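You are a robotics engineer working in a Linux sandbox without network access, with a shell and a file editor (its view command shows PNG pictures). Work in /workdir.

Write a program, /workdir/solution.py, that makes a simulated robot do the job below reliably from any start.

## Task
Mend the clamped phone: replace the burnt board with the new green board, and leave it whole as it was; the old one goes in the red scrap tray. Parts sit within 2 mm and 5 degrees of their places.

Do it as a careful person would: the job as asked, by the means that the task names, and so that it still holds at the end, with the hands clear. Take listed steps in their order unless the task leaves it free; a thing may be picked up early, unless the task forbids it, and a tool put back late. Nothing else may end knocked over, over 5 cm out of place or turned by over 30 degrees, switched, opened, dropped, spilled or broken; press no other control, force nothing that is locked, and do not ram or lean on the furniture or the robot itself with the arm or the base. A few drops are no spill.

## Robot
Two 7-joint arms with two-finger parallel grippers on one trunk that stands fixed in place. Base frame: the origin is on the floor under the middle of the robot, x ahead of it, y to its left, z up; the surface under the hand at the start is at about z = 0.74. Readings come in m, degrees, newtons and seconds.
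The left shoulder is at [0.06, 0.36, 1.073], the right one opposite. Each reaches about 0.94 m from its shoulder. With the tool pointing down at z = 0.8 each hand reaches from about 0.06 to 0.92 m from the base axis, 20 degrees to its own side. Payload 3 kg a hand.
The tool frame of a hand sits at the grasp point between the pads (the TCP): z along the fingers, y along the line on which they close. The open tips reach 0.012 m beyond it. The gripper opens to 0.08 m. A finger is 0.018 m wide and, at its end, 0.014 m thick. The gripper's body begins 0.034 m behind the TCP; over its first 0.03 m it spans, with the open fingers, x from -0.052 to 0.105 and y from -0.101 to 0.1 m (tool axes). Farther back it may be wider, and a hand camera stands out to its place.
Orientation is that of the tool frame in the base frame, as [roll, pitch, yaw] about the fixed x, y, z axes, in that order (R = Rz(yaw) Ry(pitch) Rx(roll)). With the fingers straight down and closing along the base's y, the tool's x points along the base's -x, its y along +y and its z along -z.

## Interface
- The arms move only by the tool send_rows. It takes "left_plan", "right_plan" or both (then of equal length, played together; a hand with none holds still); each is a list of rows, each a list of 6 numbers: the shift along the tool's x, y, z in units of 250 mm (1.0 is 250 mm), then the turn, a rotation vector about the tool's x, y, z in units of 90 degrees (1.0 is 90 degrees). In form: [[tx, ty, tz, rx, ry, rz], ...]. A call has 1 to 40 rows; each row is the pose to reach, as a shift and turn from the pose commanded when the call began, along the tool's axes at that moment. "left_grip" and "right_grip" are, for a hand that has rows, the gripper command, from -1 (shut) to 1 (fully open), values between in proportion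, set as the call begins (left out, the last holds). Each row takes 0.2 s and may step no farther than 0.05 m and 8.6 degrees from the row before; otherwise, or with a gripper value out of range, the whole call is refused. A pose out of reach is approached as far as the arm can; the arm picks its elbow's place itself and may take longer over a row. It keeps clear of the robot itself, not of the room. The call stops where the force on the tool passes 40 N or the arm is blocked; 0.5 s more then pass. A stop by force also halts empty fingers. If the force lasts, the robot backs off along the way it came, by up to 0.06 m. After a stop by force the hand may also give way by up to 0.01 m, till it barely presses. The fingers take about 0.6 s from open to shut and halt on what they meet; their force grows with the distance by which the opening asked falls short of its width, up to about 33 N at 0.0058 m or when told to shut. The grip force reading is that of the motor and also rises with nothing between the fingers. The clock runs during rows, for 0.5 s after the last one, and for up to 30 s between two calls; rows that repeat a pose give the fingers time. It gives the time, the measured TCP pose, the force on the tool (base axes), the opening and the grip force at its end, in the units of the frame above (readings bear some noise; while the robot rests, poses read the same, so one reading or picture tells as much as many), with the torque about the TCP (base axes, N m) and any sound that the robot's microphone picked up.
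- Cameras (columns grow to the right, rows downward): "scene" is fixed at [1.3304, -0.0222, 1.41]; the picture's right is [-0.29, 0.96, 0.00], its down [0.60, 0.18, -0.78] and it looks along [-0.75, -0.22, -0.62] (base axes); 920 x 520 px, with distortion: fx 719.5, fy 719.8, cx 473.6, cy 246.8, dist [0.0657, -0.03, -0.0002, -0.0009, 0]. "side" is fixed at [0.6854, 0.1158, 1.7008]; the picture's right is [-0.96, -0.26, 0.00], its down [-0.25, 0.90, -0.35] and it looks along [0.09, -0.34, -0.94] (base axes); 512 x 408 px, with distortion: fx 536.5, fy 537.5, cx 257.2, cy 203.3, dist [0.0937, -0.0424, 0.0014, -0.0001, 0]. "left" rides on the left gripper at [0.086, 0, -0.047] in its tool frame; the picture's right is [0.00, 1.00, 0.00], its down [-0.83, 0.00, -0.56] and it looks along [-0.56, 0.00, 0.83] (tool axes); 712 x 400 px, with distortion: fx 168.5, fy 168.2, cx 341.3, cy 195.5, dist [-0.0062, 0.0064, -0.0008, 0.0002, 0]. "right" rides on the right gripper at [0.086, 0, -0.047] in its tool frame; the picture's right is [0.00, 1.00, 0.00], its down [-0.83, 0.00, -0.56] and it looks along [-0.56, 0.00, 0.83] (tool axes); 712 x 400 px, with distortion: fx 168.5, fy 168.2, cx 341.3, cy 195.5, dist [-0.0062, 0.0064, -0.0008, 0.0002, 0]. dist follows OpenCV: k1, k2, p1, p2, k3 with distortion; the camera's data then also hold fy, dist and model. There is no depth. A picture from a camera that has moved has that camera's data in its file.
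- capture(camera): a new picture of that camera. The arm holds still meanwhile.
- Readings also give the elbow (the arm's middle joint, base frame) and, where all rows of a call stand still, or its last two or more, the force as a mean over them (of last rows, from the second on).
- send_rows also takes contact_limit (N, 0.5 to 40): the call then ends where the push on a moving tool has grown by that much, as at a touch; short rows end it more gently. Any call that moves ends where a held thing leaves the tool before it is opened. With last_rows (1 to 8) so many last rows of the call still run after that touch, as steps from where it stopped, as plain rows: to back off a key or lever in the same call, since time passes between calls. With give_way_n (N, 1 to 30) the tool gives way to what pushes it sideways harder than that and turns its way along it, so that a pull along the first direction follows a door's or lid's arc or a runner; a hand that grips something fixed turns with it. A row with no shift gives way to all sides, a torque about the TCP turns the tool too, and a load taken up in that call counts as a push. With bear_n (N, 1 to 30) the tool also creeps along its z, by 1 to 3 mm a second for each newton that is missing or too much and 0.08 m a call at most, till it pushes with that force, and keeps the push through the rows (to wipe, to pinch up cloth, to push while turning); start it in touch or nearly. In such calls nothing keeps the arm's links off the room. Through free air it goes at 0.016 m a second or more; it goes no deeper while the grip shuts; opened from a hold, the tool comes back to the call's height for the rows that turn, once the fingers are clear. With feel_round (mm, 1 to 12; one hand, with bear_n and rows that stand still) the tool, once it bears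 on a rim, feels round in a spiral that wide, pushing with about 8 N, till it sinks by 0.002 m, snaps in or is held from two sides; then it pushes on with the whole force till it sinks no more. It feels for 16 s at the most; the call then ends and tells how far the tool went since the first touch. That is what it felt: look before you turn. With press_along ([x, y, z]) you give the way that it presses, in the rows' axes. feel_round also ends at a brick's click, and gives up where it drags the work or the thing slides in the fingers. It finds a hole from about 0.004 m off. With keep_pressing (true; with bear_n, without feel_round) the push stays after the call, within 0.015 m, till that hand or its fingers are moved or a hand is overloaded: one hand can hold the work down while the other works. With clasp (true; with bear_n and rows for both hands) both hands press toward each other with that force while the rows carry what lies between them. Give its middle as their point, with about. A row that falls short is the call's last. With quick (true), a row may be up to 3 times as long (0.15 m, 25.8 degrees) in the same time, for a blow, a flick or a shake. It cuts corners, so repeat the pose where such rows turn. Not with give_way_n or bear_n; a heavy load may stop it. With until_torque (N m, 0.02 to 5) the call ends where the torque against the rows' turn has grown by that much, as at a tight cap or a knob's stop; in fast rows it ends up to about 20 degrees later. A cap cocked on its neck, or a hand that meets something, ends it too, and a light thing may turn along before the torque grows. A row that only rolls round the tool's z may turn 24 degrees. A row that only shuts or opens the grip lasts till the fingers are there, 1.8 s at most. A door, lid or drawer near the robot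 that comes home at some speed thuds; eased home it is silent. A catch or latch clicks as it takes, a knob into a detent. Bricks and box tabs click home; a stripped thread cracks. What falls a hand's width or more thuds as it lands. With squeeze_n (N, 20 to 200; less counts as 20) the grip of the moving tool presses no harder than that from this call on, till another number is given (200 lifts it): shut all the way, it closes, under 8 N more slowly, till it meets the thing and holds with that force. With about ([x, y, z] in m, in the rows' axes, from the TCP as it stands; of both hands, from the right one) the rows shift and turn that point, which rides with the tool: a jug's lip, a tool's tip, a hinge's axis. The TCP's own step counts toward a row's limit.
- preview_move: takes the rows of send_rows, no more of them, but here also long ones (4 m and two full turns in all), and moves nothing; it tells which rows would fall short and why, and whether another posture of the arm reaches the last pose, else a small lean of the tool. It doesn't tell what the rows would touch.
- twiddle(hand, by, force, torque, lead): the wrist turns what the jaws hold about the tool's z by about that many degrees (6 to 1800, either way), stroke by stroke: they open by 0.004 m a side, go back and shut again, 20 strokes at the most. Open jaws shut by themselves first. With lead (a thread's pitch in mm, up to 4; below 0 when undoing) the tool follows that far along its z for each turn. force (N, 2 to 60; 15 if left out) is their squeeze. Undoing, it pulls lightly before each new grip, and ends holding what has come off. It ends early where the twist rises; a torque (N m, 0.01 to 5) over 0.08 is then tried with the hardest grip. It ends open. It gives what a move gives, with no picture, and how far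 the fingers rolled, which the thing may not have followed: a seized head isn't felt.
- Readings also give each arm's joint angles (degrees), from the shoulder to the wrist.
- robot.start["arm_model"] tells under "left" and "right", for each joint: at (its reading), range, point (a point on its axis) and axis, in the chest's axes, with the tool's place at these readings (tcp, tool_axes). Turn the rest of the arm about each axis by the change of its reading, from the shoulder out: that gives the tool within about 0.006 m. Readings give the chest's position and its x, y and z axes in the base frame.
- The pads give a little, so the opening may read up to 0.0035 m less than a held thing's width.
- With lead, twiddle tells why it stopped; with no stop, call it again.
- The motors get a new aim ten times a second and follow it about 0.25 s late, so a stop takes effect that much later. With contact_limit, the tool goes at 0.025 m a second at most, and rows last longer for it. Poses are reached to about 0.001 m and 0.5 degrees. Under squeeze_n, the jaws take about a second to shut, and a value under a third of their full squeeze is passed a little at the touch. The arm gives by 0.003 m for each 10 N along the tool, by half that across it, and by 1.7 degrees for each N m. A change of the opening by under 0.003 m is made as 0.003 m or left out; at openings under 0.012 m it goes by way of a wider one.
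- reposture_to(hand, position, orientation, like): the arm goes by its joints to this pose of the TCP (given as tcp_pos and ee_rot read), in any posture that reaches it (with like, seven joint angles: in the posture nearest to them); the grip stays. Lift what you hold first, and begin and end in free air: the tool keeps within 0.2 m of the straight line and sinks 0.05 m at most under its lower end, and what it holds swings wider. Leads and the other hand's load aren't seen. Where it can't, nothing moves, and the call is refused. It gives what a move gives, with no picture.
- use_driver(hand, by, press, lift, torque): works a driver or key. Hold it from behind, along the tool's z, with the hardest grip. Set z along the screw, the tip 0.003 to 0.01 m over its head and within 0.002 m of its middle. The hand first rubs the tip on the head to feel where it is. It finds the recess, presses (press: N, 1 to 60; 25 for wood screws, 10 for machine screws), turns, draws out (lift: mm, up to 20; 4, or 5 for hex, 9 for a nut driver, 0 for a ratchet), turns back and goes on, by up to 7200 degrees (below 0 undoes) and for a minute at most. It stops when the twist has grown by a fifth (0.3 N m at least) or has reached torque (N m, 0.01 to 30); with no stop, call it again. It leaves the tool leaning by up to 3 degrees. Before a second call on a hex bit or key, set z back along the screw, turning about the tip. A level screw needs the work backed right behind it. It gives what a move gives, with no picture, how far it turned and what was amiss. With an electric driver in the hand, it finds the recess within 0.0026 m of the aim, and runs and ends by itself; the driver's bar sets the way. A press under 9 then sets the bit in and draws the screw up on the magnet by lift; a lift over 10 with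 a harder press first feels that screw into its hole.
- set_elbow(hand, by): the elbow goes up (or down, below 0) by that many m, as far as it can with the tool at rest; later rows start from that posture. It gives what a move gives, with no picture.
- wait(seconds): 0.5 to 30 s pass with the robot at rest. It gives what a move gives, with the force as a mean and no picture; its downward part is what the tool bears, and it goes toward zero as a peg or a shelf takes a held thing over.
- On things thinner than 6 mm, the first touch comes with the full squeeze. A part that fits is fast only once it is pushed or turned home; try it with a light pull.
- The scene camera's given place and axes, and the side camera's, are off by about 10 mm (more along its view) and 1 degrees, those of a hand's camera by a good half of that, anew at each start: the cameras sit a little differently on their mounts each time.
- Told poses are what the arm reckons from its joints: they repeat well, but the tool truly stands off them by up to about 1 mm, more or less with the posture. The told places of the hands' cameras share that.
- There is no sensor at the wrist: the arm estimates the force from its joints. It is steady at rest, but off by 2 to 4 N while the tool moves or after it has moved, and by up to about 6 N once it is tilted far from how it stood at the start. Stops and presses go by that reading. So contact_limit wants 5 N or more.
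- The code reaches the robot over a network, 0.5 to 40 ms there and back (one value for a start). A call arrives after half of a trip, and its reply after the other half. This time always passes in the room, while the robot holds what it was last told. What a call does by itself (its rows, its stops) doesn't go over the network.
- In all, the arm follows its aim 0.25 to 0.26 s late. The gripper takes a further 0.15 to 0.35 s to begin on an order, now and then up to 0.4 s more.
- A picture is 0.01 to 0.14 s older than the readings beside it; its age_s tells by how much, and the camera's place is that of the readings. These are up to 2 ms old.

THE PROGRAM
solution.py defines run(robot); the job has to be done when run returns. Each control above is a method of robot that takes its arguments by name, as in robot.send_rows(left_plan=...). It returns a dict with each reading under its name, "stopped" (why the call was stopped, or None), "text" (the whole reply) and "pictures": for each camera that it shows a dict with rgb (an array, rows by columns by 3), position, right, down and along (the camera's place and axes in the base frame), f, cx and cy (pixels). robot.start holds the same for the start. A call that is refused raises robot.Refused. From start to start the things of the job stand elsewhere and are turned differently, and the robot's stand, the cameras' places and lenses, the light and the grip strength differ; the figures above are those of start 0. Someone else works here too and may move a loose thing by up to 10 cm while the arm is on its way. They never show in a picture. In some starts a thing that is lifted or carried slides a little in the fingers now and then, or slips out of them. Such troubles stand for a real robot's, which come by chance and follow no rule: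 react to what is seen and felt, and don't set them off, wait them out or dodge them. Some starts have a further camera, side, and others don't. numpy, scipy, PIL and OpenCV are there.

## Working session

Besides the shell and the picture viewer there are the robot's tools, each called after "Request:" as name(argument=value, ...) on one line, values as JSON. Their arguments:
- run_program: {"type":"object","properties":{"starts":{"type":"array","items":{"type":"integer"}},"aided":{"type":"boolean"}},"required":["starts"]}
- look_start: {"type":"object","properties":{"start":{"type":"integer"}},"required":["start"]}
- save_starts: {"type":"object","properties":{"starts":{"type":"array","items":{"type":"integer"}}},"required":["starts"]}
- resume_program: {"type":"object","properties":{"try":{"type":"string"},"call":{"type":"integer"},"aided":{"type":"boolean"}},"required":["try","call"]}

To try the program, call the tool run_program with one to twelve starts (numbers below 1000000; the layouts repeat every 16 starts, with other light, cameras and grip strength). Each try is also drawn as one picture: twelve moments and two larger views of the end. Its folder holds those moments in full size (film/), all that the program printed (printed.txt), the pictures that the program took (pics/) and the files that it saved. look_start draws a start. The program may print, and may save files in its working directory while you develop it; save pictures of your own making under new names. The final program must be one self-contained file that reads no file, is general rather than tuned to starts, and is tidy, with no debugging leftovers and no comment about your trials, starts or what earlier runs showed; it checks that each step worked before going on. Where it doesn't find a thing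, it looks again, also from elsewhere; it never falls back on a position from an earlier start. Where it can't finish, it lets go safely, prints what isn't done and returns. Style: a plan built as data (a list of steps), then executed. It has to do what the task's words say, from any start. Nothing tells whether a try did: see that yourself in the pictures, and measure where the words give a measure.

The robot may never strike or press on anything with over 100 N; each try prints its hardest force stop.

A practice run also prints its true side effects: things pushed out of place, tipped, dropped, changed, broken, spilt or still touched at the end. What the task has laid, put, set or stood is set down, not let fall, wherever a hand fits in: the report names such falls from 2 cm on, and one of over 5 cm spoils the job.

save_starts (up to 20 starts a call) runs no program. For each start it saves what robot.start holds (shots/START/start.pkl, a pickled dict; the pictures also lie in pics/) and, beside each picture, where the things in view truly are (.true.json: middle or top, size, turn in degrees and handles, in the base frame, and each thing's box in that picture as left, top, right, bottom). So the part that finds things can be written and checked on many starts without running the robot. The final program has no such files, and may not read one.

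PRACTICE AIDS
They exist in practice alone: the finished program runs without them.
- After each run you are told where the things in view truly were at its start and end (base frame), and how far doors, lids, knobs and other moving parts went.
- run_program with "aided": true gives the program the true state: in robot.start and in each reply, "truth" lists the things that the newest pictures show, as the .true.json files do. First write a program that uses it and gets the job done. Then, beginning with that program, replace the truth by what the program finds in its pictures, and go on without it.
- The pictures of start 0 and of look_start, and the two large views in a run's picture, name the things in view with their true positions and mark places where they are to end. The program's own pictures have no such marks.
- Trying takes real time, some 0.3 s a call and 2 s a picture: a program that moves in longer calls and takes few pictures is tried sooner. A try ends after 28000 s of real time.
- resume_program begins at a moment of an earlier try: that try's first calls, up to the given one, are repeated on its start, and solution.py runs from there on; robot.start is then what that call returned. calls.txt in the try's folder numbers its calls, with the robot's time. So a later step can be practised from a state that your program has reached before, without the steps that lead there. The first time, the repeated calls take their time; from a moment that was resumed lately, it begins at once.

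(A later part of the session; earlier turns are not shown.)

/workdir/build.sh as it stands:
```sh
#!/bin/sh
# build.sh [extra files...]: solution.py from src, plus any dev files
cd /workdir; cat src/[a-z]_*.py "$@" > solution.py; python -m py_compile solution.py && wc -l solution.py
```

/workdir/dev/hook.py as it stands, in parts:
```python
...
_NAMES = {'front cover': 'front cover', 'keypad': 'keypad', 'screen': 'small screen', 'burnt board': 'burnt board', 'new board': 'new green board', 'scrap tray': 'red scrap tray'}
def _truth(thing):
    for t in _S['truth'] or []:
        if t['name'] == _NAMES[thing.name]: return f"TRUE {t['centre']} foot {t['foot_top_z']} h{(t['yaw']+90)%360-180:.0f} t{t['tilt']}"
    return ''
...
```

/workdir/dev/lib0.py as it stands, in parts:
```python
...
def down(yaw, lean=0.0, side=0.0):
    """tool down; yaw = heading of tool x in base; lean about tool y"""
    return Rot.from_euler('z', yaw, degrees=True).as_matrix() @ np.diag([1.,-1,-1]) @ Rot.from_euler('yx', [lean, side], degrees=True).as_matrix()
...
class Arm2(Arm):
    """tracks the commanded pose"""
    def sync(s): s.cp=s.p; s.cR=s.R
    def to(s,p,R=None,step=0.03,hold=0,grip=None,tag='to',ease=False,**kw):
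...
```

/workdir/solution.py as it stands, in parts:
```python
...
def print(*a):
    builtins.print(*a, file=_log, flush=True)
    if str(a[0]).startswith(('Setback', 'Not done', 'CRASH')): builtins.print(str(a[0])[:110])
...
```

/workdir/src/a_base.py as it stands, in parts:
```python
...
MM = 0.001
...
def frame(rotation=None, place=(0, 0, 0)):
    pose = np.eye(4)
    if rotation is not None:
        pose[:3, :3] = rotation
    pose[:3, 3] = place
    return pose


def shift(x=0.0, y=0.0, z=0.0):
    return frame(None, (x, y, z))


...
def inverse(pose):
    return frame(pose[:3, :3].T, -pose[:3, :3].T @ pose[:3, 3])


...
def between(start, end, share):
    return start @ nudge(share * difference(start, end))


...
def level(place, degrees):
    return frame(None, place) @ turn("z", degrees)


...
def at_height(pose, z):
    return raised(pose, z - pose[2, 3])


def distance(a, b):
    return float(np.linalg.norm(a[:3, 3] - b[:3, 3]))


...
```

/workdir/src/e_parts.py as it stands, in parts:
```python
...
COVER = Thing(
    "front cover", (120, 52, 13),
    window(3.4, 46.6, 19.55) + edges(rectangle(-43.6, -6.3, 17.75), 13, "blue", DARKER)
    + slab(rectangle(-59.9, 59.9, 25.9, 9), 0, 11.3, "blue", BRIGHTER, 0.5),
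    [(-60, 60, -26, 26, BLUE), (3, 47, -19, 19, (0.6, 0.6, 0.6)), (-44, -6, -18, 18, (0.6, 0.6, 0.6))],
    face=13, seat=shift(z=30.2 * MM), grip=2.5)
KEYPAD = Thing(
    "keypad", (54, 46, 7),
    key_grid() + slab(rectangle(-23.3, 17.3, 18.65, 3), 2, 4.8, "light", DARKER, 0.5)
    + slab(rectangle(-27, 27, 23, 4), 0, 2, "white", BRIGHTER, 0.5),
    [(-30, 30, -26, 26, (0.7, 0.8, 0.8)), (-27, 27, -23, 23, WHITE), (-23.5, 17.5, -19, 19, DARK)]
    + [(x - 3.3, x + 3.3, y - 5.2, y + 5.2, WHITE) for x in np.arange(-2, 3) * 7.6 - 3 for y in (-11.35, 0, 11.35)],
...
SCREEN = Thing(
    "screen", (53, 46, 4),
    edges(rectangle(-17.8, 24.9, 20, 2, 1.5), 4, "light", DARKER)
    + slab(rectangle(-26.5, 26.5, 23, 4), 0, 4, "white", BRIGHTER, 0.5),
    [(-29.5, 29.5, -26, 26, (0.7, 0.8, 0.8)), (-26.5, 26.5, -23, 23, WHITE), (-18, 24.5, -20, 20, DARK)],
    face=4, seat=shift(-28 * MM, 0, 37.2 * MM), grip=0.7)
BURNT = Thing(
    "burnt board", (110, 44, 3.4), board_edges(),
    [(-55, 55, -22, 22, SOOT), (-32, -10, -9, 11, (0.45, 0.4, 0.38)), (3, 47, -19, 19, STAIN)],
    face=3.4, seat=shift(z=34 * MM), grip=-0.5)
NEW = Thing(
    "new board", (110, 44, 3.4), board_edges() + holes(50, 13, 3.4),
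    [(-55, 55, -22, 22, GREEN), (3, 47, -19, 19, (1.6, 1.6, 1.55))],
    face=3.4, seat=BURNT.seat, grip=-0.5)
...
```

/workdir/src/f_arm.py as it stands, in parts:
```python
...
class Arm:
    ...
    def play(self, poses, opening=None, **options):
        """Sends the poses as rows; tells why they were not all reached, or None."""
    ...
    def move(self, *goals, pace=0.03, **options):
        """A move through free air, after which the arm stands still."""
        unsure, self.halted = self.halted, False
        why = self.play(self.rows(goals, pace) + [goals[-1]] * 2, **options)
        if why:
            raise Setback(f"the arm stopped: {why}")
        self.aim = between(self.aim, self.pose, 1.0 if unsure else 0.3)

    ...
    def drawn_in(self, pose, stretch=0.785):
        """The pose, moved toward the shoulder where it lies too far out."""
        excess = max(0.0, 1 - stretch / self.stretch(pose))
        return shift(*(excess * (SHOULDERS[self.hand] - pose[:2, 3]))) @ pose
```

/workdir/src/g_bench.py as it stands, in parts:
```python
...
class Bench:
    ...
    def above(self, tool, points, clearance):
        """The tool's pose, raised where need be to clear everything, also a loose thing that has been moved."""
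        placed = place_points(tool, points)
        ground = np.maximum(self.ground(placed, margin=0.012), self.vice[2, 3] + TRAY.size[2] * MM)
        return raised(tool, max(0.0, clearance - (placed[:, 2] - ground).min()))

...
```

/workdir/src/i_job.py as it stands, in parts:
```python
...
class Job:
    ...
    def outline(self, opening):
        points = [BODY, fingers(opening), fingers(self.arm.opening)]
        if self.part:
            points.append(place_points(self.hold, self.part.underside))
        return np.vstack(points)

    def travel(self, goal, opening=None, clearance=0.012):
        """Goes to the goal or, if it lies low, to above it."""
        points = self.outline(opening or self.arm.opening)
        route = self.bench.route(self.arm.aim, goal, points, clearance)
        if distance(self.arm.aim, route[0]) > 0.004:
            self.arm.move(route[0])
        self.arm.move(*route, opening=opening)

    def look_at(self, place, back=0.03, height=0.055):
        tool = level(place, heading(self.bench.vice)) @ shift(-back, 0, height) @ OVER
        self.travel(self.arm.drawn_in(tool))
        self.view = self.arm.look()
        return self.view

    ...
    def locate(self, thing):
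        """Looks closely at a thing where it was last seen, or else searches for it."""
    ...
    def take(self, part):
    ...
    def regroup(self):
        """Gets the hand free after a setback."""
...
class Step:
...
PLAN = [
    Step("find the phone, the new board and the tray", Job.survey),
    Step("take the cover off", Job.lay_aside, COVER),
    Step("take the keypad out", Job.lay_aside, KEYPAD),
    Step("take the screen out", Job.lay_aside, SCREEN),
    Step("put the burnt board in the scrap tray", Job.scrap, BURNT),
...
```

```bash
cd /workdir && grep -n "" runs/016_start27/log.txt | sed -n '80,112p' | cut -c1-210; echo ...; grep -n "keypad" runs/016_start27/log.txt | sed -n '12,60p' | cut -c1-200
```

```text
80:   measure keypad 1 [835.6 -175.9 785.4 h89.6 t0.0] 0.79 seat -0.2 0.2 -0.2 0.0 -0.0 -0.3 TRUE [0.836, -0.175, 0.789] foot [0.785, 0.792] h90 t0
81:   measure keypad 2 [835.7 -176.0 785.4 h89.8 t0.0] 0.82 seat -0.3 0.2 -0.2 0.0 -0.0 -0.0 TRUE [0.836, -0.175, 0.789] foot [0.785, 0.792] h90 t0
82:    play 3 to [835.7 -176.0 806.4 h89.8 t180.0] e 0.7 0.1 -0.7 -0.1 0.0 -0.0 F [0.6 0.  1.2] w 0.0597  
83:    play 4 to [835.7 -176.0 798.4 h89.8 t180.0] e -0.2 0.7 0.5 -0.1 0.0 -0.0 F [-0.7  0.1  1.4] w 0.0597  
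84:    play 1 to [835.7 -176.0 798.4 h89.8 t180.0] e -0.1 0.6 0.6 -0.1 0.0 -0.0 F [-0.7  0.   1.4] w 0.0447  
85:    play 7 to [835.7 -176.0 810.4 h89.8 t180.0] e 0.1 0.9 -0.2 -0.2 0.0 -0.0 F [-0.9  0.3  0.7] w 0.0348 stopped in row 7 (right hand): the held thing left the tool; the commanded pose is now the measured on
86:Setback (take the keypad out): the arm stopped: stopped in row 7 (right hand): the held thing left the tool; the commanded pose is now the measured one
87:    play 4 to [836.6 -175.9 810.6 h89.8 t179.8] e -0.1 -0.0 0.2 0.0 0.0 0.0 F [-0.8  0.3  0.8] w 0.0  
88:    play 7 to [829.4 -204.5 868.3 h89.8 t180.0] e -0.1 -0.1 -0.4 -0.2 -0.0 0.1 F [-1.8  1.5  1.1] w 0.0  
89:  look v015 call 59 t 91.7 [829.3 -204.6 868.7 h89.7 t179.8]
90:   measure keypad 1 [836.2 -176.5 787.3 h89.9 t10.8] 0.74 seat -0.8 -0.3 1.7 0.3 10.8 0.1 TRUE [0.836, -0.175, 0.789] foot [0.785, 0.792] h91 t0
91:  hunt keypad [836.2 -176.5 787.3 h89.9 t10.8] 0.74 TRUE [0.836, -0.175, 0.789] foot [0.785, 0.792] h91 t0
92:    play 5 to [830.1 -207.7 842.3 h89.8 t180.0] e -0.2 -0.2 -0.2 -0.0 -0.0 0.0 F [-1.   0.4  0.6] w 0.0  
93:  look v016 call 61 t 95.2 [829.9 -207.9 842.5 h89.8 t180.0]
94:   measure keypad 2 [836.3 -177.1 786.4 h89.8 t10.9] 0.73 seat -1.4 -0.4 0.8 -0.1 10.8 -0.0 TRUE [0.836, -0.175, 0.789] foot [0.785, 0.792] h91 t0
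95:    play 6 to [836.2 -182.6 814.1 h89.8 t169.1] e -0.2 -0.5 0.2 0.2 0.2 0.1 F [-1.8  0.1  1.4] w 0.0597  
96:  look v017 call 65 t 97.8 [835.7 -182.8 814.0 h89.7 t169.3]
97:   measure keypad 1 [836.2 -176.5 786.6 h90.1 t6.9] 0.49 seat -0.8 -0.4 1.0 -1.6 6.7 0.4 TRUE [0.836, -0.175, 0.789] foot [0.785, 0.792] h91 t0
98:   measure keypad 2 [836.3 -177.4 786.3 h90.0 t10.3] 0.59 seat -1.7 -0.5 0.7 -1.0 10.3 0.3 TRUE [0.836, -0.175, 0.789] foot [0.785, 0.792] h91 t0
99:    play 3 to [835.9 -181.5 808.2 h90.0 t169.7] e 0.0 -0.2 -0.2 -0.1 -0.0 0.1 F [-1.6  0.4  1.5] w 0.0597  
100:    play 4 to [836.1 -183.0 800.3 h90.0 t169.7] e -0.0 0.7 -0.6 -0.1 -0.0 0.1 F [-2.2  1.6  0.1] w 0.0597  
101:    play 1 to [836.1 -183.0 800.3 h90.0 t169.7] e -0.0 0.6 -0.1 -0.1 -0.0 0.1 F [-2.1  1.4 -0.3] w 0.0447  
102:    play 7 to [836.1 -183.0 812.3 h90.0 t169.7] e -0.1 0.3 -0.0 -0.1 -0.0 0.1 F [-1.5  0.7  1.1] w 0.0447  
103:    play 3 to [836.2 -183.0 822.5 h90.0 t169.7] e -0.1 0.3 0.3 -0.1 -0.0 0.1 F [-2.6  0.3  1.7] w 0.0447  
104:    play 4 to [836.2 -183.0 822.5 h90.0 t169.7] e -0.1 0.3 0.4 -0.1 -0.0 0.1 F [-2.5  0.4  1.5] w 0.0447  
105:  look v018 call 72 t 106.2 [836.5 -183.2 822.2 h89.9 t169.6]
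106:  in_hand keypad 8.8 0.5 1.4 0.3 -7.2 0.4 0.55 [836.2 -168.7 807.9 h90.5 t3.2] TRUE [0.837, -0.175, 0.811] foot [0.807, 0.814] h91 t0
107:    play 10 to [726.3 -128.1 793.9 h89.3 t172.8] e -0.5 -0.2 -0.6 -0.0 -0.2 -0.2 F [-0.8  0.8  0.6] w 0.0447  
108:  look v019 call 74 t 109.5 [726.1 -128.5 794.5 h89.5 t172.6]
109:  in_hand keypad 1.2 -0.1 0.1 0.2 -1.8 0.2 0.61 [725.9 -112.1 781.1 h90.3 t1.6] TRUE [0.726, -0.12, 0.783] foot [0.778, 0.788] h91 t3
110:    play 3 to [726.3 -128.1 781.8 h89.3 t172.8] e -0.0 -0.1 0.1 -0.0 -0.2 -0.3 F [-2.3 -0.3  1. ] w 0.0447  
111:    play 9 to [726.3 -128.1 759.8 h89.3 t172.8] e 0.7 0.6 -2.7 0.1 0.1 0.3 F [-2.6 -0.6  4.7] w 0.0447  
112:    play 2 to [726.3 -128.1 762.4 h89.3 t172.8] e 0.1 -0.2 -0.3 0.3 0.1 0.2 F [-1.1  0.   1.8] w 0.0447  
...
118:   measure keypad 1 [726.3 -112.5 748.5 h89.6 t2.5] 0.73 seat  TRUE [0.726, -0.119, 0.751] foot [0.748, 0.755] h90 t0
119:Done: take the keypad out
238:   measure keypad 1 [726.0 -112.2 748.6 h89.6 t2.2] 0.74 seat  TRUE [0.726, -0.119, 0.751] foot [0.748, 0.755] h90 t0
241:   measure keypad 1 [726.0 -111.3 748.8 h89.5 t0.0] 0.73 seat  TRUE [0.726, -0.119, 0.751] foot [0.748, 0.755] h90 t0
242:   measure keypad 2 [726.0 -112.2 748.3 h89.6 t0.0] 0.7 seat  TRUE [0.726, -0.119, 0.751] foot [0.748, 0.755] h90 t0
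251:  in_hand keypad 0.8 0.0 0.1 0.1 0.5 -0.0 0.68 [725.8 -111.8 780.4 h89.6 t0.5] TRUE [0.726, -0.12, 0.783] foot [0.78, 0.786] h90 t0
254:  in_hand keypad -0.4 0.3 -1.2 -0.1 0.8 -0.2 0.64 [836.4 -175.5 801.8 h90.0 t0.8] TRUE [0.837, -0.182, 0.805] foot [0.801, 0.809] h90 t2
266:   measure keypad 1 [835.6 -175.9 787.2 h89.9 t6.6] 0.79 seat 0.0 0.2 1.6 -0.3 6.6 0.1 TRUE [0.836, -0.182, 0.791] foot [0.785, 0.796] h90 t4
267:Setback (fit the keypad): the keypad is not in its seat
272:   measure keypad 1 [835.7 -176.0 787.0 h89.8 t7.1] 0.78 seat -0.1 0.2 1.4 -0.6 7.1 -0.0 TRUE [0.836, -0.182, 0.791] foot [0.785, 0.796] h90 t4
275:   measure keypad 1 [835.6 -175.6 786.9 h89.7 t6.0] 0.64 seat 0.3 0.3 1.3 0.0 6.0 -0.2 TRUE [0.836, -0.182, 0.791] foot [0.785, 0.796] h90 t4
276:   measure keypad 2 [835.7 -176.1 786.7 h89.8 t6.4] 0.7 seat -0.2 0.3 1.1 -0.2 6.4 -0.1 TRUE [0.836, -0.182, 0.791] foot [0.785, 0.796] h90 t4
284:  in_hand keypad -1.8 0.3 -0.2 0.0 0.3 -0.2 0.64 [835.3 -177.8 806.6 h89.8 t6.8] TRUE [0.836, -0.184, 0.81] foot [0.805, 0.816] h90 t5
287:  in_hand keypad -1.5 0.1 -0.3 0.0 0.5 -0.2 0.6 [835.8 -177.2 802.5 h89.8 t0.3] TRUE [0.836, -0.184, 0.806] foot [0.801, 0.81] h90 t2
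299:   measure keypad 1 [836.1 -176.8 787.9 h89.5 t6.0] 0.73 seat -0.7 -0.4 2.3 -0.3 6.0 -0.3 TRUE [0.836, -0.183, 0.791] foot [0.785, 0.796] h90 t5
300:Setback (fit the keypad): the keypad is not in its seat
305:   measure keypad 1 [836.5 -176.7 787.0 h89.5 t6.7] 0.79 seat -1.3 -0.4 1.4 -0.4 6.7 -0.3 TRUE [0.836, -0.183, 0.791] foot [0.785, 0.796] h90 t5
308:   measure keypad 1 [836.5 -176.3 787.5 h89.3 t6.3] 0.68 seat -0.9 -0.4 1.9 -0.1 6.3 -0.6 TRUE [0.836, -0.183, 0.791] foot [0.785, 0.796] h90 t5
309:   measure keypad 2 [836.4 -176.4 787.4 h89.5 t6.2] 0.73 seat -1.0 -0.4 1.8 -0.1 6.2 -0.4 TRUE [0.836, -0.183, 0.791] foot [0.785, 0.796] h90 t5
317:  in_hand keypad -0.9 0.1 -0.4 -0.0 1.0 0.0 0.65 [836.3 -177.3 806.0 h89.5 t7.2] TRUE [0.836, -0.184, 0.81] foot [0.805, 0.815] h90 t5
320:  in_hand keypad -0.9 0.1 -0.5 0.0 1.0 0.0 0.63 [835.6 -176.6 802.8 h89.9 t1.0] TRUE [0.836, -0.183, 0.806] foot [0.802, 0.81] h90 t2
332:   measure keypad 1 [836.2 -175.5 787.5 h89.5 t6.1] 0.79 seat 0.7 -0.4 1.9 -0.5 6.1 -0.4 TRUE [0.836, -0.182, 0.791] foot [0.785, 0.796] h90 t4
333:Setback (fit the keypad): the keypad is not in its seat
338:   measure keypad 1 [836.4 -175.3 787.6 h89.7 t6.6] 0.78 seat 0.8 -0.3 2.0 -0.3 6.6 -0.2 TRUE [0.836, -0.182, 0.791] foot [0.785, 0.796] h90 t4
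341:   measure keypad 1 [836.0 -175.2 787.2 h89.4 t5.5] 0.66 seat 0.9 -0.0 1.6 0.0 5.6 -0.5 TRUE [0.836, -0.182, 0.791] foot [0.785, 0.796] h90 t4
342:   measure keypad 2 [836.2 -175.5 787.1 h89.6 t5.8] 0.7 seat 0.6 -0.2 1.5 -0.3 5.7 -0.2 TRUE [0.836, -0.182, 0.791] foot [0.785, 0.796] h90 t4
350:  in_hand keypad 0.3 0.1 -0.1 0.2 1.1 -0.0 0.65 [835.9 -175.3 805.8 h89.6 t6.8] TRUE [0.836, -0.182, 0.81] foot [0.804, 0.815] h90 t4
353:  in_hand keypad 0.0 -0.0 -0.3 0.1 1.2 -0.0 0.62 [836.7 -176.1 803.1 h89.7 t1.1] TRUE [0.837, -0.183, 0.806] foot [0.803, 0.81] h90 t1
365:   measure keypad 1 [836.4 -175.7 786.7 h89.8 t6.7] 0.78 seat 0.2 -0.4 1.2 -0.6 6.7 -0.0 TRUE [0.836, -0.182, 0.791] foot [0.785, 0.796] h90 t4
366:Setback (fit the keypad): the keypad is not in its seat
371:   measure keypad 1 [836.3 -175.5 786.5 h89.8 t6.9] 0.79 seat 0.4 -0.4 0.9 -0.2 6.9 -0.1 TRUE [0.836, -0.182, 0.791] foot [0.785, 0.796] h90 t4
374:   measure keypad 1 [836.3 -175.5 787.0 h89.7 t5.7] 0.68 seat 0.4 -0.5 1.4 -0.1 5.7 -0.2 TRUE [0.836, -0.182, 0.791] foot [0.785, 0.796] h90 t4
375:   measure keypad 2 [836.3 -175.1 787.2 h89.8 t5.6] 0.69 seat 0.8 -0.4 1.6 -0.0 5.7 -0.1 TRUE [0.836, -0.182, 0.791] foot [0.785, 0.796] h90 t4
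383:  in_hand keypad 0.9 0.2 1.1 0.0 -0.8 -0.0 0.66 [835.9 -174.1 806.6 h89.8 t4.9] TRUE [0.836, -0.182, 0.81] foot [0.805, 0.815] h90 t4
386:  in_hand keypad 0.8 0.3 1.1 0.0 -0.4 -0.0 0.64 [835.8 -175.4 805.1 h89.8 t0.1] TRUE [0.836, -0.183, 0.808] foot [0.804, 0.812] h90 t1
398:   measure keypad 1 [836.0 -176.2 787.3 h89.8 t6.6] 0.79 seat -0.0 0.0 1.7 -0.8 6.6 -0.1 TRUE [0.836, -0.183, 0.791] foot [0.785, 0.796] h90 t4
399:Setback (fit the keypad): the keypad is not in its seat
400:Not done: fit the keypad; put the cover on; press the cover home; take the hand away
```

```bash
cd /workdir && n=$(grep -n "Done: fit the screen" runs/016_start30/log.txt | cut -d: -f1); sed -n "$n,+32p" runs/016_start30/log.txt | cut -c1-210; grep -h "in_hand" runs/016_start*/log.txt runs/015*/log.txt | awk '{ if ($0 ~ /front cover|burnt board|new board/) {a=$4;b=$6;c=$8} else {a=$3;b=$5;c=$7}; if (a>1.5||a<-1.5||b>1.5||b<-1.5||c>1.5||c<-1.5) print }' | cut -c1-190
```

```text
Done: fit the screen
    play 12 to [726.8 -142.2 803.2 h89.9 t180.0] e -0.3 -0.1 0.1 -0.1 0.0 -0.2 F [-1.5 -0.4  1.1] w 0.0537  
  look v038 call 155 t 204.8 [726.7 -142.5 803.1 h90.1 t179.9]
   measure keypad 1 [726.7 -112.3 748.2 h90.7 t2.9] 0.87 seat  TRUE [0.727, -0.112, 0.751] foot [0.748, 0.755] h91 t0
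    play 6 to [726.8 -113.0 785.8 h90.7 t177.1] e -0.4 -0.2 0.2 0.1 -0.2 0.1 F [-1.3 -1.3  0.5] w 0.0597  
  look v039 call 158 t 207.3 [726.6 -113.4 785.6 h90.6 t177.3]
   measure keypad 1 [726.8 -112.1 748.2 h90.6 t0.0] 0.87 seat  TRUE [0.727, -0.112, 0.751] foot [0.748, 0.755] h91 t0
   measure keypad 2 [726.8 -112.9 747.5 h90.7 t0.0] 0.85 seat  TRUE [0.727, -0.112, 0.751] foot [0.748, 0.755] h91 t0
    play 4 to [726.8 -112.9 768.3 h90.7 t180.0] e -0.4 -0.5 0.1 -0.1 0.2 -0.3 F [-1.   0.3  0.6] w 0.0597  
    play 5 to [726.8 -112.9 758.8 h90.7 t180.0] e 0.0 0.0 -1.0 -0.0 0.1 0.2 F [-1.5 -0.1  3.8] w 0.0597  
    play 2 to [726.8 -112.9 760.0 h90.7 t180.0] e 0.0 -0.1 0.1 -0.0 0.1 0.2 F [-1.2  0.4  1.9] w 0.0597  
    play 1 to [726.8 -112.9 760.0 h90.7 t180.0] e -0.1 -0.1 -0.0 -0.0 0.1 0.2 F [-1.3  0.4  1.1] w 0.0448  
    play 7 to [726.8 -112.9 772.0 h90.7 t180.0] e -0.6 0.0 0.1 -0.0 0.1 0.2 F [-0.8  0.  -0.4] w 0.0448  
    play 3 to [726.8 -113.1 792.5 h90.6 t180.0] e 0.3 0.0 0.4 -0.0 0.1 0.1 F [-1.6 -0.3  0.9] w 0.0448  
    play 4 to [726.8 -113.1 792.5 h90.6 t180.0] e 0.2 0.0 0.4 -0.0 0.1 0.1 F [-1.6 -0.3  1. ] w 0.0448  
  look v040 call 166 t 217.1 [726.8 -112.9 792.1 h90.5 t179.9]
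  in_hand keypad 0.9 -0.2 0.7 0.1 -1.2 -0.0 0.77 [727.0 -111.9 780.3 h90.7 t1.2] TRUE [0.727, -0.112, 0.783] foot [0.78, 0.787] h91 t0
    play 10 to [835.9 -176.1 815.4 h89.7 t179.9] e 0.5 0.2 0.4 0.0 0.1 -0.4 F [-0.9 -1.3  0.8] w 0.0448  
  look v041 call 168 t 219.6 [836.1 -175.6 815.0 h90.1 t179.8]
  in_hand keypad 0.9 -0.5 0.9 0.0 -1.1 -0.1 0.75 [836.5 -174.6 803.3 h90.2 t1.2] TRUE [0.836, -0.175, 0.806] foot [0.803, 0.81] h90 t0
  vice [836.1 -202.9 747.9 h89.8 t0.0]
    play 4 to [836.2 -175.5 804.4 h89.6 t179.9] e 0.2 -0.2 -0.1 -0.0 0.1 0.0 F [-1.3 -1.4  1.1] w 0.0448  
    play 6 to [836.2 -175.5 795.7 h89.6 t179.9] e 0.2 -0.1 -4.1 -0.0 0.3 -0.2 F [-5.4 -3.4  7.5] w 0.0448  
    play 18 to [836.2 -175.5 795.7 h89.6 t179.9] e -0.2 0.2 -1.8 -0.0 0.1 -0.1 F [-4.4 -1.9  3.4] w 0.0448  
    play 2 to [836.2 -175.5 797.5 h89.6 t179.9] e -0.2 0.1 -0.0 -0.0 0.1 0.0 F [-2.7 -1.4  1.6] w 0.0448  
    play 1 to [836.2 -175.5 797.5 h89.6 t179.9] e -0.1 0.1 -0.0 -0.0 0.1 0.0 F [-1.7 -1.3  0.8] w 0.0537  
    play 5 to [836.2 -175.5 813.5 h89.6 t179.9] e 0.5 -0.2 -0.3 0.2 -0.2 0.0 F [-1.8 -0.9  1. ] w 0.0537  
    play 6 to [829.9 -206.9 840.0 h89.8 t180.0] e 0.1 0.1 0.2 0.2 -0.1 0.2 F [-1.5 -0.7  0.9] w 0.0537  
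  look v042 call 176 t 232.4 [830.0 -206.8 839.8 h89.6 t179.8]
  vice [836.1 -202.9 747.9 h89.8 t0.0]
   measure keypad 1 [836.4 -174.6 785.8 h89.8 t2.7] 0.86 seat 0.7 -0.2 0.6 0.0 -2.7 -0.0 TRUE [0.836, -0.175, 0.789] foot [0.785, 0.792] h90 t0
Setback (fit the keypad): the keypad is not in its seat
    play 4 to [829.9 -206.9 839.9 h89.8 t179.9] e 0.2 0.1 0.1 0.1 -0.1 0.2 F [-1.4 -0.7  1. ] w 0.0537  
  in_hand keypad 1.5 -0.2 0.9 -0.1 -1.8 0.2 0.72 [836.9 -172.1 804.9 h90.7 t1.8] TRUE [0.837, -0.175, 0.808] foot [0.804, 0.811] h91 t0
  in_hand keypad 1.6 -0.1 0.5 -0.3 -1.7 -0.1 0.72 [726.2 -112.0 781.4 h90.0 t1.7] TRUE [0.726, -0.114, 0.784] foot [0.78, 0.787] h90 t0
  in_hand keypad 1.6 -0.2 0.9 -0.3 -1.9 -0.0 0.7 [836.6 -172.2 804.5 h90.1 t1.8] TRUE [0.837, -0.175, 0.807] foot [0.803, 0.81] h90 t0
  in_hand front cover 1.2 -0.5 -3.0 -0.0 -0.5 0.0 0.7 [697.4 8.2 777.2 h89.9 t0.5] TRUE [0.697, 0.008, 0.783] foot [0.776, 0.79] h90 t0
  in_hand front cover 1.3 0.4 -2.1 -0.1 -4.1 0.0 0.8 [836.1 -202.3 804.6 h90.0 t4.1] TRUE [0.836, -0.203, 0.811] foot [0.801, 0.821] h90 t3
  in_hand front cover 1.1 0.2 -2.6 -0.1 -0.6 -0.2 0.78 [696.2 7.4 777.6 h89.7 t0.8] TRUE [0.696, 0.008, 0.784] foot [0.777, 0.79] h90 t0
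  in_hand keypad 8.8 0.5 1.4 0.3 -7.2 0.4 0.55 [836.2 -168.7 807.9 h90.5 t3.2] TRUE [0.837, -0.175, 0.811] foot [0.807, 0.814] h91 t0
  in_hand keypad 1.2 -0.1 0.1 0.2 -1.8 0.2 0.61 [725.9 -112.1 781.1 h90.3 t1.6] TRUE [0.726, -0.12, 0.783] foot [0.778, 0.788] h91 t3
  in_hand keypad -1.8 0.3 -0.2 0.0 0.3 -0.2 0.64 [835.3 -177.8 806.6 h89.8 t6.8] TRUE [0.836, -0.184, 0.81] foot [0.805, 0.816] h90 t5
  in_hand front cover -0.9 0.3 -1.6 -0.3 -0.6 0.4 0.68 [835.6 -203.1 805.2 h90.4 t0.7] TRUE [0.836, -0.203, 0.812] foot [0.805, 0.82] h90 t1
  in_hand front cover 1.9 -0.4 1.4 0.0 -0.8 -0.3 0.7 [696.9 10.4 781.4 h89.5 t0.8] TRUE [0.697, 0.009, 0.788] foot [0.781, 0.795] h89 t1
  in_hand front cover 1.7 -0.1 0.8 0.1 -0.2 -0.3 0.73 [697.4 9.7 781.9 h89.5 t0.1] TRUE [0.697, 0.008, 0.787] foot [0.779, 0.794] h90 t1
  in_hand front cover 1.5 -0.1 0.1 -0.0 -1.7 0.2 0.76 [836.1 -202.8 806.5 h90.0 t1.8] TRUE [0.836, -0.203, 0.813] foot [0.805, 0.821] h90 t1
  in_hand front cover 1.1 0.5 -1.1 -0.0 -1.8 0.1 0.79 [834.9 -203.1 804.7 h90.2 t1.9] TRUE [0.836, -0.203, 0.812] foot [0.804, 0.819] h90 t1
```

```bash
cd /workdir && grep -n "look v03[12]" runs/015_start6/log.txt; sed -n 120,130p runs/015_start6/calls.txt | cut -c1-200; cat > dev/e10.py <<'E'
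def run(robot):
    a=Arm2(robot); D=down(90); a.sync()
    def T():
        p=a.cp.copy(); R=a.cR.copy()
        r=robot.capture(camera='right')
        for t in r['truth']:
            if t['name']=='new green board': print('   T',t['centre'],t['yaw'],t['tilt'],t['foot_top_z']); return np.array(t['centre'])
    try: print(os.path.exists('/workdir/src/a_base.py'))
    except Exception as e: print(e)
    a.to([0.754,-0.22,0.82],D,grip=0.008,hold=2); c=T()
    top=0.7514+0.0123
    for depth,dy in ((0.002,0.015),(0.004,-0.015),(0.001,-0.02)):
        a.to([c[0],c[1],top+0.006],D,hold=2); a.to([c[0],c[1],top-depth],D,step=0.003,hold=2)
        a.to([c[0],c[1]+dy,top-depth],D,step=0.003,hold=2); a.to([c[0],c[1]+dy,top+0.03],D,hold=2); c=T()
    a.to([c[0],c[1],top+0.003],D,hold=2)
    a.to([c[0],c[1]-0.06,top+0.003],D,step=0.004,hold=2,bear_n=5); a.sync(); a.to(a.cp+[0,0,0.03],D,hold=2); c=T()
E
cat dev/lib0.py dev/e10.py > solution.py
```

```text
178:  look v031 call 127 t 175.8 [829.0 -204.6 868.1 h89.4 t179.8]
186:  look v032 call 129 t 180.4 [754.1 -230.0 804.8 h89.5 t179.9]
120 168.4 s send_rows
121 169.5 s send_rows
122 170.9 s send_rows
123 170.9 s capture
124 172.5 s send_rows
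125 173.8 s send_rows
126 175.8 s send_rows
127 175.8 s capture
128 180.4 s send_rows
129 180.5 s capture
130 182.0 s send_rows
```

Request:
resume_program(try="015_start6", call=126, aided=true)

```text
start 6: the program ran to its end; ended at 204 s after 21 calls; force stops 0; side effects: none; picture: runs/017_start6/film.png
truly, at the start (base frame, m): new green board middle [0.714, -0.203, 0.758], turned -180.0 degrees; small screen middle [0.836, -0.231, 0.787], turned -180.0 degrees; keypad middle [0.836, -0.175, 0.789], turned -180.0 degrees; rear shell middle [0.836, -0.203, 0.781], turned -180.0 degrees; front cover middle [0.836, -0.203, 0.785], turned -180.0 degrees; scrap top [0.631, -0.203, 0.752], turned -180.0 degrees; red scrap tray middle [0.631, -0.203, 0.757], turned -180.0 degrees
truly, at the end (base frame, m): new green board middle [0.755, -0.262, 0.75], turned 177.0 degrees; small screen middle [0.799, -0.327, 0.75], turned -180.0 degrees; keypad middle [0.727, -0.11, 0.751], turned -178.0 degrees; rear shell middle [0.836, -0.203, 0.781], turned -180.0 degrees; front cover middle [0.7, 0.008, 0.747], turned 179.0 degrees; burnt board middle [0.631, -0.202, 0.754], turned -180.0 degrees; scrap top [0.631, -0.203, 0.752], turned -180.0 degrees; repair job board middle [0.836, -0.213, 0.748], turned -180.0 degrees; phone vice middle [0.836, -0.203, 0.762], turned -180.0 degrees; red scrap tray middle [0.631, -0.203, 0.757], turned -180.0 degrees; repair leaflet middle [0.855, -0.479, 0.873], turned -179.0 degrees
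True
to 177.5 [ 0.754 -0.22   0.82 ] e [ 0.7  0.  -0.7] [-0. -0.  0.] F [-2.6, -0.1, 3.1] w 0.008  
   T [0.754, -0.201, 0.75] 179.0 0 [0.748, 0.751]
to 178.9 [ 0.754  -0.201   0.7697] e [ 1.   0.2 -0.8] [ 0.  -0.   0.1] F [-0.9, -1.4, 1.2] w 0.008  
to 180.5 [ 0.754  -0.201   0.7617] e [1.2 0.2 0.8] [ 0.  -0.   0.1] F [-0.8, -0.7, 4.1] w 0.008  
to 182.6 [ 0.754  -0.186   0.7617] e [ 0.6 -0.2  0.8] [-0.1 -0.   0.1] F [-1.3, -2.3, 5.6] w 0.008  
to 184.0 [ 0.754  -0.186   0.7937] e [ 0.5 -0.3 -0.6] [-0. -0.  0.] F [-0.1, -1.1, 2.0] w 0.008  
   T [0.754, -0.192, 0.75] 179.0 0 [0.748, 0.751]
to 185.2 [ 0.754  -0.192   0.7697] e [ 0.5  0.1 -0.8] [ 0.  -0.   0.1] F [-1.5, -0.6, 0.3] w 0.008  
to 186.9 [ 0.754  -0.192   0.7597] e [1.  0.3 2.8] [-0. -0.  0.] F [-3.0, -1.6, 6.0] w 0.0084  
to 189.1 [ 0.754  -0.207   0.7597] e [1.3 1.8 2.9] [ 0.1 -0.   0. ] F [-2.8, 2.2, 6.4] w 0.008  
to 190.4 [ 0.754  -0.207   0.7937] e [ 0.7  0.  -0.7] [-0. -0.  0.] F [0.0, 0.3, 1.8] w 0.008  
   T [0.754, -0.205, 0.75] 179.0 0 [0.748, 0.751]
to 191.6 [ 0.754  -0.205   0.7697] e [ 0.5  0.  -0.4] [ 0.  -0.   0.1] F [-0.4, -0.1, 1.5] w 0.008  
to 193.1 [ 0.754  -0.205   0.7627] e [1.1 0.1 0. ] [ 0.  -0.   0.1] F [0.9, -0.4, 2.2] w 0.008  
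to 195.5 [ 0.754  -0.225   0.7627] e [1.1 0.1 0. ] [-0. -0.  0.] F [0.3, 0.7, 3.3] w 0.008  
to 196.8 [ 0.754  -0.225   0.7937] e [ 0.4 -0.2 -1. ] [ 0.  -0.   0.1] F [0.0, 0.3, 0.1] w 0.008  
   T [0.755, -0.219, 0.75] 179.0 0 [0.748, 0.751]
to 198.0 [ 0.755  -0.219   0.7667] e [ 0.9  0.1 -0.7] [ 0.  -0.   0.1] F [-0.7, -0.9, 0.2] w 0.008  
to 202.2 [ 0.755  -0.279   0.7667] e [ 0.6  0.4 -4.3] [-0.   0.1  0.1] F [-1.5, 3.0, 4.7] w 0.0076  
to 203.5 [ 0.7556 -0.2786  0.7924] e [ 0.  -0.5 -1.4] [ 0.3 -0.1 -0. ] F [-1.7, -1.1, -0.8] w 0.008  
   T [0.755, -0.262, 0.75] 177.0 0 [0.748, 0.751]
```

```bash
cd /workdir && cat > dev/drops.py <<'E'

# ---- dev: drop every part once and photograph it
import zlib
_rng = np.random.default_rng(int(_time.time()*1000) % 2**31)
def _drop(job, part, goal):
    arm, bench = job.arm, job.bench
    try:
        job.locate(part); job.take(part)
    except Setback as e:
        print('skip', part.name, e); job.regroup(); return
    seat = bench.seat(part)
    a, b = (seat, bench.vice @ shift(*goal)) if part is not NEW else (arm.aim @ job.hold, seat)
    b = frame(seat[:3, :3], b[:3, 3])
    if part in (COVER, KEYPAD, SCREEN) and _rng.random() < 0.5:
        a, b = b, a
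        job.travel(between(a, b, 0.2) @ inverse(job.hold), clearance=0.014)
    L = np.linalg.norm((a[:3, 3] - b[:3, 3])[:2])
    d = _rng.uniform(0.02, 0.055) if _rng.random() < 0.75 else _rng.uniform(0, min(L, 0.2))
    if part is BURNT and _rng.random() < 0.5: d = _rng.uniform(0.06, 0.2)
    inward = distance(b, seat) < 1e-6
    share = (1 - d / L - 0.015 / L) if inward else (d / L - 0.015 / L)
    share = float(np.clip(share, 0, 0.98))
    hold = job.hold
    job.travel(at_height(between(a, b, share), seat[2, 3] + (0.0 if inward else 0.0)) @ inverse(hold), clearance=0.014)
    z = max(arm.aim[2, 3], bench.above(seat @ inverse(hold), job.outline(arm.opening), 0.014)[2, 3])
    arm.move(at_height(arm.aim, z))
    way = (b[:3, 3] - a[:3, 3]) * (1, 1, 0) / L
    rows = [shift(*(way * 0.02 * k)) @ arm.aim for k in (1, 2, 3)]
    rows = [arm.drawn_in(r, 0.795) for r in rows]
    arm.play(rows + [rows[-1]], 0.07)
    job.part = None
    lost = arm.pose @ hold
    print('DROP', part.name, 'd', round(d, 3), 'inward', inward)
    centre = np.array([*lost[:2, 3], bench.vice[2, 3]])
    n0 = _S['n'] + 1
    job.look_at(centre, 0.0, 0.12); job.look_at(centre + (-0.06, 0, 0), 0.06, 0.1)
    t = [t for t in _S['truth'] if t['name'] == _NAMES[part.name]]
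    print('SAMPLE', part.name, n0, _truth(part))
    if t:
        t = t[0]; c = np.array(t['centre'])
        job.look_at(c); job.look_at(c, 0.07, 0.045)
        P = level((c[0], c[1], t['foot_top_z'][1] - part.size[2] * MM), t['yaw'] - 90)
        if distance(P, seat) > 0.03: bench.where[part] = P
PLAN[1:] = [Step('drop', lambda job, p=p, g=g: _drop(job, p, g)) for p, g in (
    (COVER, (0.21, 0.14, 0)), (KEYPAD, (0.15, 0.12, 0)), (SCREEN, (0.1, 0.09, 0)), (BURNT, (0, 0.205, 0)), (NEW, None))]
ATTEMPTS = 1
E
./build.sh dev/hook.py dev/drops.py
```

```text
1253 solution.py
```

Request:
run_program(starts=[0,1,3], aided=true)

```text
start 0: the program ran to its end; ended at 148 s after 120 calls; force stops 0; side effects: none; picture: runs/018_start0/film.png
truly, at the start (base frame, m): new green board middle [0.714, -0.203, 0.758], turned 180.0 degrees; small screen middle [0.836, -0.231, 0.787], turned -180.0 degrees; keypad middle [0.836, -0.176, 0.789], turned 180.0 degrees; rear shell middle [0.836, -0.203, 0.781], turned -180.0 degrees; front cover middle [0.836, -0.203, 0.785], turned -180.0 degrees; scrap top [0.631, -0.203, 0.752], turned 180.0 degrees; red scrap tray middle [0.631, -0.203, 0.757], turned 180.0 degrees; repair leaflet middle [0.825, -0.48, 0.873], turned -179.0 degrees
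truly, at the end (base frame, m): new green board middle [0.714, -0.203, 0.758], turned -179.0 degrees; small screen middle [0.761, -0.202, 0.763], turned 9.0 degrees; keypad middle [0.795, -0.154, 0.772], turned -11.0 degrees; rear shell middle [0.836, -0.203, 0.781], turned -180.0 degrees; front cover middle [0.773, -0.126, 0.76], turned 167.0 degrees; burnt board middle [0.724, -0.213, 0.761], turned -140.0 degrees; scrap top [0.631, -0.203, 0.752], turned -180.0 degrees; red scrap tray middle [0.631, -0.203, 0.757], turned -180.0 degrees; phone vice middle [0.836, -0.203, 0.762], turned -180.0 degrees; repair job board middle [0.836, -0.213, 0.748], turned -180.0 degrees; repair leaflet middle [0.825, -0.48, 0.873], turned -179.0 degrees

start 1: the program ran to its end; ended at 130 s after 101 calls; force stops 0; side effects: none; picture: runs/018_start1/film.png
truly, at the start (base frame, m): new green board middle [0.714, -0.203, 0.758], turned 180.0 degrees; small screen middle [0.836, -0.231, 0.787], turned -180.0 degrees; keypad middle [0.836, -0.176, 0.789], turned 180.0 degrees; rear shell middle [0.836, -0.203, 0.781], turned -180.0 degrees; front cover middle [0.836, -0.203, 0.785], turned -180.0 degrees; scrap top [0.631, -0.203, 0.752], turned 180.0 degrees; red scrap tray middle [0.631, -0.203, 0.757], turned 180.0 degrees; repair leaflet middle [0.864, -0.482, 0.873], turned 180.0 degrees
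truly, at the end (base frame, m): new green board middle [0.714, -0.203, 0.758], turned -180.0 degrees; small screen middle [0.816, -0.205, 0.792], turned -179.0 degrees; keypad middle [0.821, -0.166, 0.791], turned -177.0 degrees; rear shell middle [0.836, -0.203, 0.781], turned 180.0 degrees; front cover middle [0.759, -0.169, 0.765], turned -2.0 degrees; burnt board middle [0.836, -0.203, 0.784], turned -180.0 degrees; scrap top [0.631, -0.203, 0.752], turned -180.0 degrees; red scrap tray middle [0.631, -0.203, 0.757], turned -180.0 degrees; phone vice middle [0.836, -0.203, 0.762], turned 180.0 degrees; repair job board middle [0.836, -0.213, 0.748], turned -180.0 degrees; repair leaflet middle [0.864, -0.482, 0.873], turned 180.0 degrees

start 3: the program ran to its end; ended at 156 s after 91 calls; force stops 0; side effects: none; picture: runs/018_start3/film.png
truly, at the start (base frame, m): new green board middle [0.714, -0.203, 0.758], turned -180.0 degrees; small screen middle [0.836, -0.231, 0.787], turned -180.0 degrees; keypad middle [0.836, -0.175, 0.789], turned -180.0 degrees; rear shell middle [0.836, -0.203, 0.781], turned -180.0 degrees; front cover middle [0.836, -0.203, 0.785], turned -180.0 degrees; scrap top [0.631, -0.203, 0.752], turned -180.0 degrees; red scrap tray middle [0.631, -0.203, 0.757], turned -180.0 degrees
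truly, at the end (base frame, m): new green board middle [0.714, -0.203, 0.758], turned -180.0 degrees; small screen middle [0.836, -0.231, 0.787], turned -180.0 degrees; keypad middle [0.836, -0.175, 0.789], turned -180.0 degrees; rear shell middle [0.836, -0.203, 0.781], turned -180.0 degrees; front cover middle [0.836, -0.203, 0.785], turned -180.0 degrees; scrap top [0.631, -0.203, 0.752], turned -180.0 degrees; red scrap tray middle [0.631, -0.203, 0.757], turned -180.0 degrees; phone vice middle [0.836, -0.203, 0.762], turned -180.0 degrees; repair job board middle [0.836, -0.213, 0.748], turned -180.0 degrees; repair leaflet middle [0.828, -0.484, 0.873], turned -180.0 degrees
```

```bash
cd /workdir && grep -h "DROP\|SAMPLE\|skip\|CRASH\|Setback" runs/018_start*/log.txt | cut -c1-170; sed -n 28,60p runs/018_start3/log.txt | cut -c1-190
```

```text
DROP front cover d 0.082 inward False
SAMPLE front cover 11 TRUE [0.774, -0.127, 0.76] foot [0.748, 0.772] h77 t11
DROP keypad d 0.003 inward False
SAMPLE keypad 18 TRUE [0.806, -0.156, 0.78] foot [0.758, 0.801] h77 t61
DROP screen d 0.04 inward False
SAMPLE screen 25 TRUE [0.763, -0.198, 0.764] foot [0.747, 0.781] h-81 t154
DROP burnt board d 0.08 inward False
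SAMPLE burnt board 32 TRUE [0.724, -0.213, 0.761] foot [0.759, 0.762] h130 t0
skip new board the fingers can't get at the new board
DROP front cover d 0.026 inward False
SAMPLE front cover 11 TRUE [0.759, -0.168, 0.765] foot [0.758, 0.772] h-92 t179
DROP keypad d 0.007 inward False
SAMPLE keypad 18 TRUE [0.82, -0.165, 0.791] foot [0.785, 0.797] h92 t5
DROP screen d 0.046 inward True
SAMPLE screen 25 TRUE [0.816, -0.205, 0.792] foot [0.785, 0.798] h91 t9
skip burnt board the fingers can't get at the burnt board
skip new board the fingers can't get at the new board
skip front cover the cover's catch holds
skip keypad the keypad is not to be seen
skip screen the screen is not to be seen
skip burnt board the fingers can't get at the burnt board
skip new board the fingers can't get at the new board
   measure scrap tray 1 [631.4 -202.6 749.5 h90.0 t0.0] 0.97 seat  TRUE [0.631, -0.203, 0.757] foot [0.748, 0.766] h90 t0
   measure scrap tray 1 [631.4 -202.6 749.5 h-90.0 t0.0] 0.97 seat  TRUE [0.631, -0.203, 0.757] foot [0.748, 0.766] h90 t0
   measure scrap tray 1 [631.3 -202.6 749.5 h90.0 t0.0] 0.97 seat  TRUE [0.631, -0.203, 0.757] foot [0.748, 0.766] h90 t0
   measure scrap tray 1 [631.3 -202.6 749.5 h-90.0 t0.0] 0.97 seat  TRUE [0.631, -0.203, 0.757] foot [0.748, 0.766] h90 t0
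   measure scrap tray 1 [626.7 -211.6 741.3 h86.5 t7.8] 0.9 seat  TRUE [0.631, -0.203, 0.757] foot [0.748, 0.766] h90 t0
  hunt scrap tray [631.3 -202.6 749.5 h90.0 t0.0] 0.97 TRUE [0.631, -0.203, 0.757] foot [0.748, 0.766] h90 t0
   measure new board 1 [714.2 -202.0 759.2 h89.9 t2.0] 0.91 seat  TRUE [0.714, -0.203, 0.758] foot [0.756, 0.759] h90 t0
   measure new board 1 [714.1 -202.2 758.2 h90.0 t2.0] 0.91 seat  TRUE [0.714, -0.203, 0.758] foot [0.756, 0.759] h90 t0
   measure new board 1 [714.3 -201.8 759.9 h90.0 t2.4] 0.91 seat  TRUE [0.714, -0.203, 0.758] foot [0.756, 0.759] h90 t0
   measure new board 1 [714.4 -201.6 760.7 h89.9 t3.1] 0.91 seat  TRUE [0.714, -0.203, 0.758] foot [0.756, 0.759] h90 t0
   measure new board 1 [714.2 -202.2 758.8 h90.1 t0.0] 0.9 seat  TRUE [0.714, -0.203, 0.758] foot [0.756, 0.759] h90 t0
  hunt new board [714.2 -202.0 759.2 h89.9 t2.0] 0.91 TRUE [0.714, -0.203, 0.758] foot [0.756, 0.759] h90 t0
Done: find the phone, the new board and the tray
    play 5 to [834.7 -233.1 833.5 h90.0 t180.0] e 0.1 0.2 0.1 0.1 0.1 0.2 F [0.6 1.1 1.3] w 0.0304  
  look v008 call 23 t 43.2 [834.9 -233.0 833.4 h89.8 t179.9]
  vice [835.8 -202.8 748.3 h90.1 t0.0]
   measure front cover 1 [835.6 -203.5 778.2 h90.1 t0.0] 0.89 seat -0.7 0.2 -0.3 0.0 -0.0 0.0 TRUE [0.836, -0.203, 0.785] foot [0.778, 0.791] h90 t0
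    play 6 to [835.6 -203.5 811.9 h90.1 t180.0] e 0.1 -0.4 -0.2 0.0 0.1 -0.2 F [-0.8 -0.8  1.3] w 0.0663  
  look v009 call 26 t 45.5 [835.2 -203.4 812.1 h90.3 t179.9]
   measure front cover 1 [835.7 -203.6 778.2 h90.0 t0.0] 0.83 seat -0.7 0.1 -0.3 0.0 -0.0 -0.1 TRUE [0.836, -0.203, 0.785] foot [0.778, 0.791] h90 t0
   measure front cover 2 [835.7 -203.5 778.2 h90.1 t0.0] 0.86 seat -0.7 0.2 -0.3 0.0 -0.0 -0.0 TRUE [0.836, -0.203, 0.785] foot [0.778, 0.791] h90 t0
    play 3 to [835.7 -203.5 801.3 h90.1 t180.0] e 0.3 -0.1 0.0 0.0 0.2 -0.2 F [-0.5 -0.5  1.3] w 0.0663  
    play 4 to [835.7 -203.5 793.3 h90.1 t180.0] e 0.4 0.1 0.0 0.0 0.2 -0.2 F [ 0.4 -0.3  1.1] w 0.0663  
    play 1 to [835.7 -203.5 793.3 h90.1 t180.0] e -0.1 0.3 0.0 -0.1 -0.2 0.1 F [-0.4 -0.1  0.6] w 0.0511  pop
    play 3 to [835.7 -203.5 796.3 h90.1 t179.0] e -0.1 0.3 2.8 -0.1 -0.8 0.1 F [ 5.2  1.2 -5.3] w 0.0511  snap
    play 2 to [835.7 -203.5 796.3 h90.1 t179.0] e 0.1 0.4 2.9 0.0 0.5 0.1 F [ 0.9 -0.1 -6. ] w 0.0511  
    play 2 to [835.7 -203.5 796.3 h90.1 t178.0] e -0.6 0.2 2.9 -0.1 -0.8 0.1 F [ 3.3 -0.5 -7.8] w 0.0511  
    play 2 to [835.7 -203.5 796.3 h90.1 t178.0] e 0.0 0.2 2.7 0.0 0.5 0.1 F [-0.6  0.5 -7.6] w 0.0511  
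    play 2 to [835.7 -203.5 797.3 h90.1 t177.0] e -0.5 -0.1 3.5 -0.2 -0.9 -0.1 F [ 2.9  0.  -9.1] w 0.0511  
    play 3 to [835.7 -203.5 797.3 h90.1 t177.0] e 0.4 -0.2 3.0 -0.1 0.4 -0.0 F [-0.5  2.3 -9.9] w 0.0511  
    play 3 to [835.7 -203.5 798.3 h90.1 t176.0] e -0.9 -0.2 3.3 -0.1 -0.7 -0.0 F [-1.5 -0.5 -9.9] w 0.0511  
    play 3 to [835.7 -203.5 798.3 h90.1 t176.0] e 0.4 -0.3 3.2 -0.1 0.7 0.1 F [-2.1  0.6 -8.8] w 0.0511  
    play 3 to [835.7 -203.5 799.3 h90.1 t175.0] e -0.9 -0.2 3.3 -0.1 -0.6 -0.1 F [-3.4 -0.5 -9.7] w 0.0511  
```

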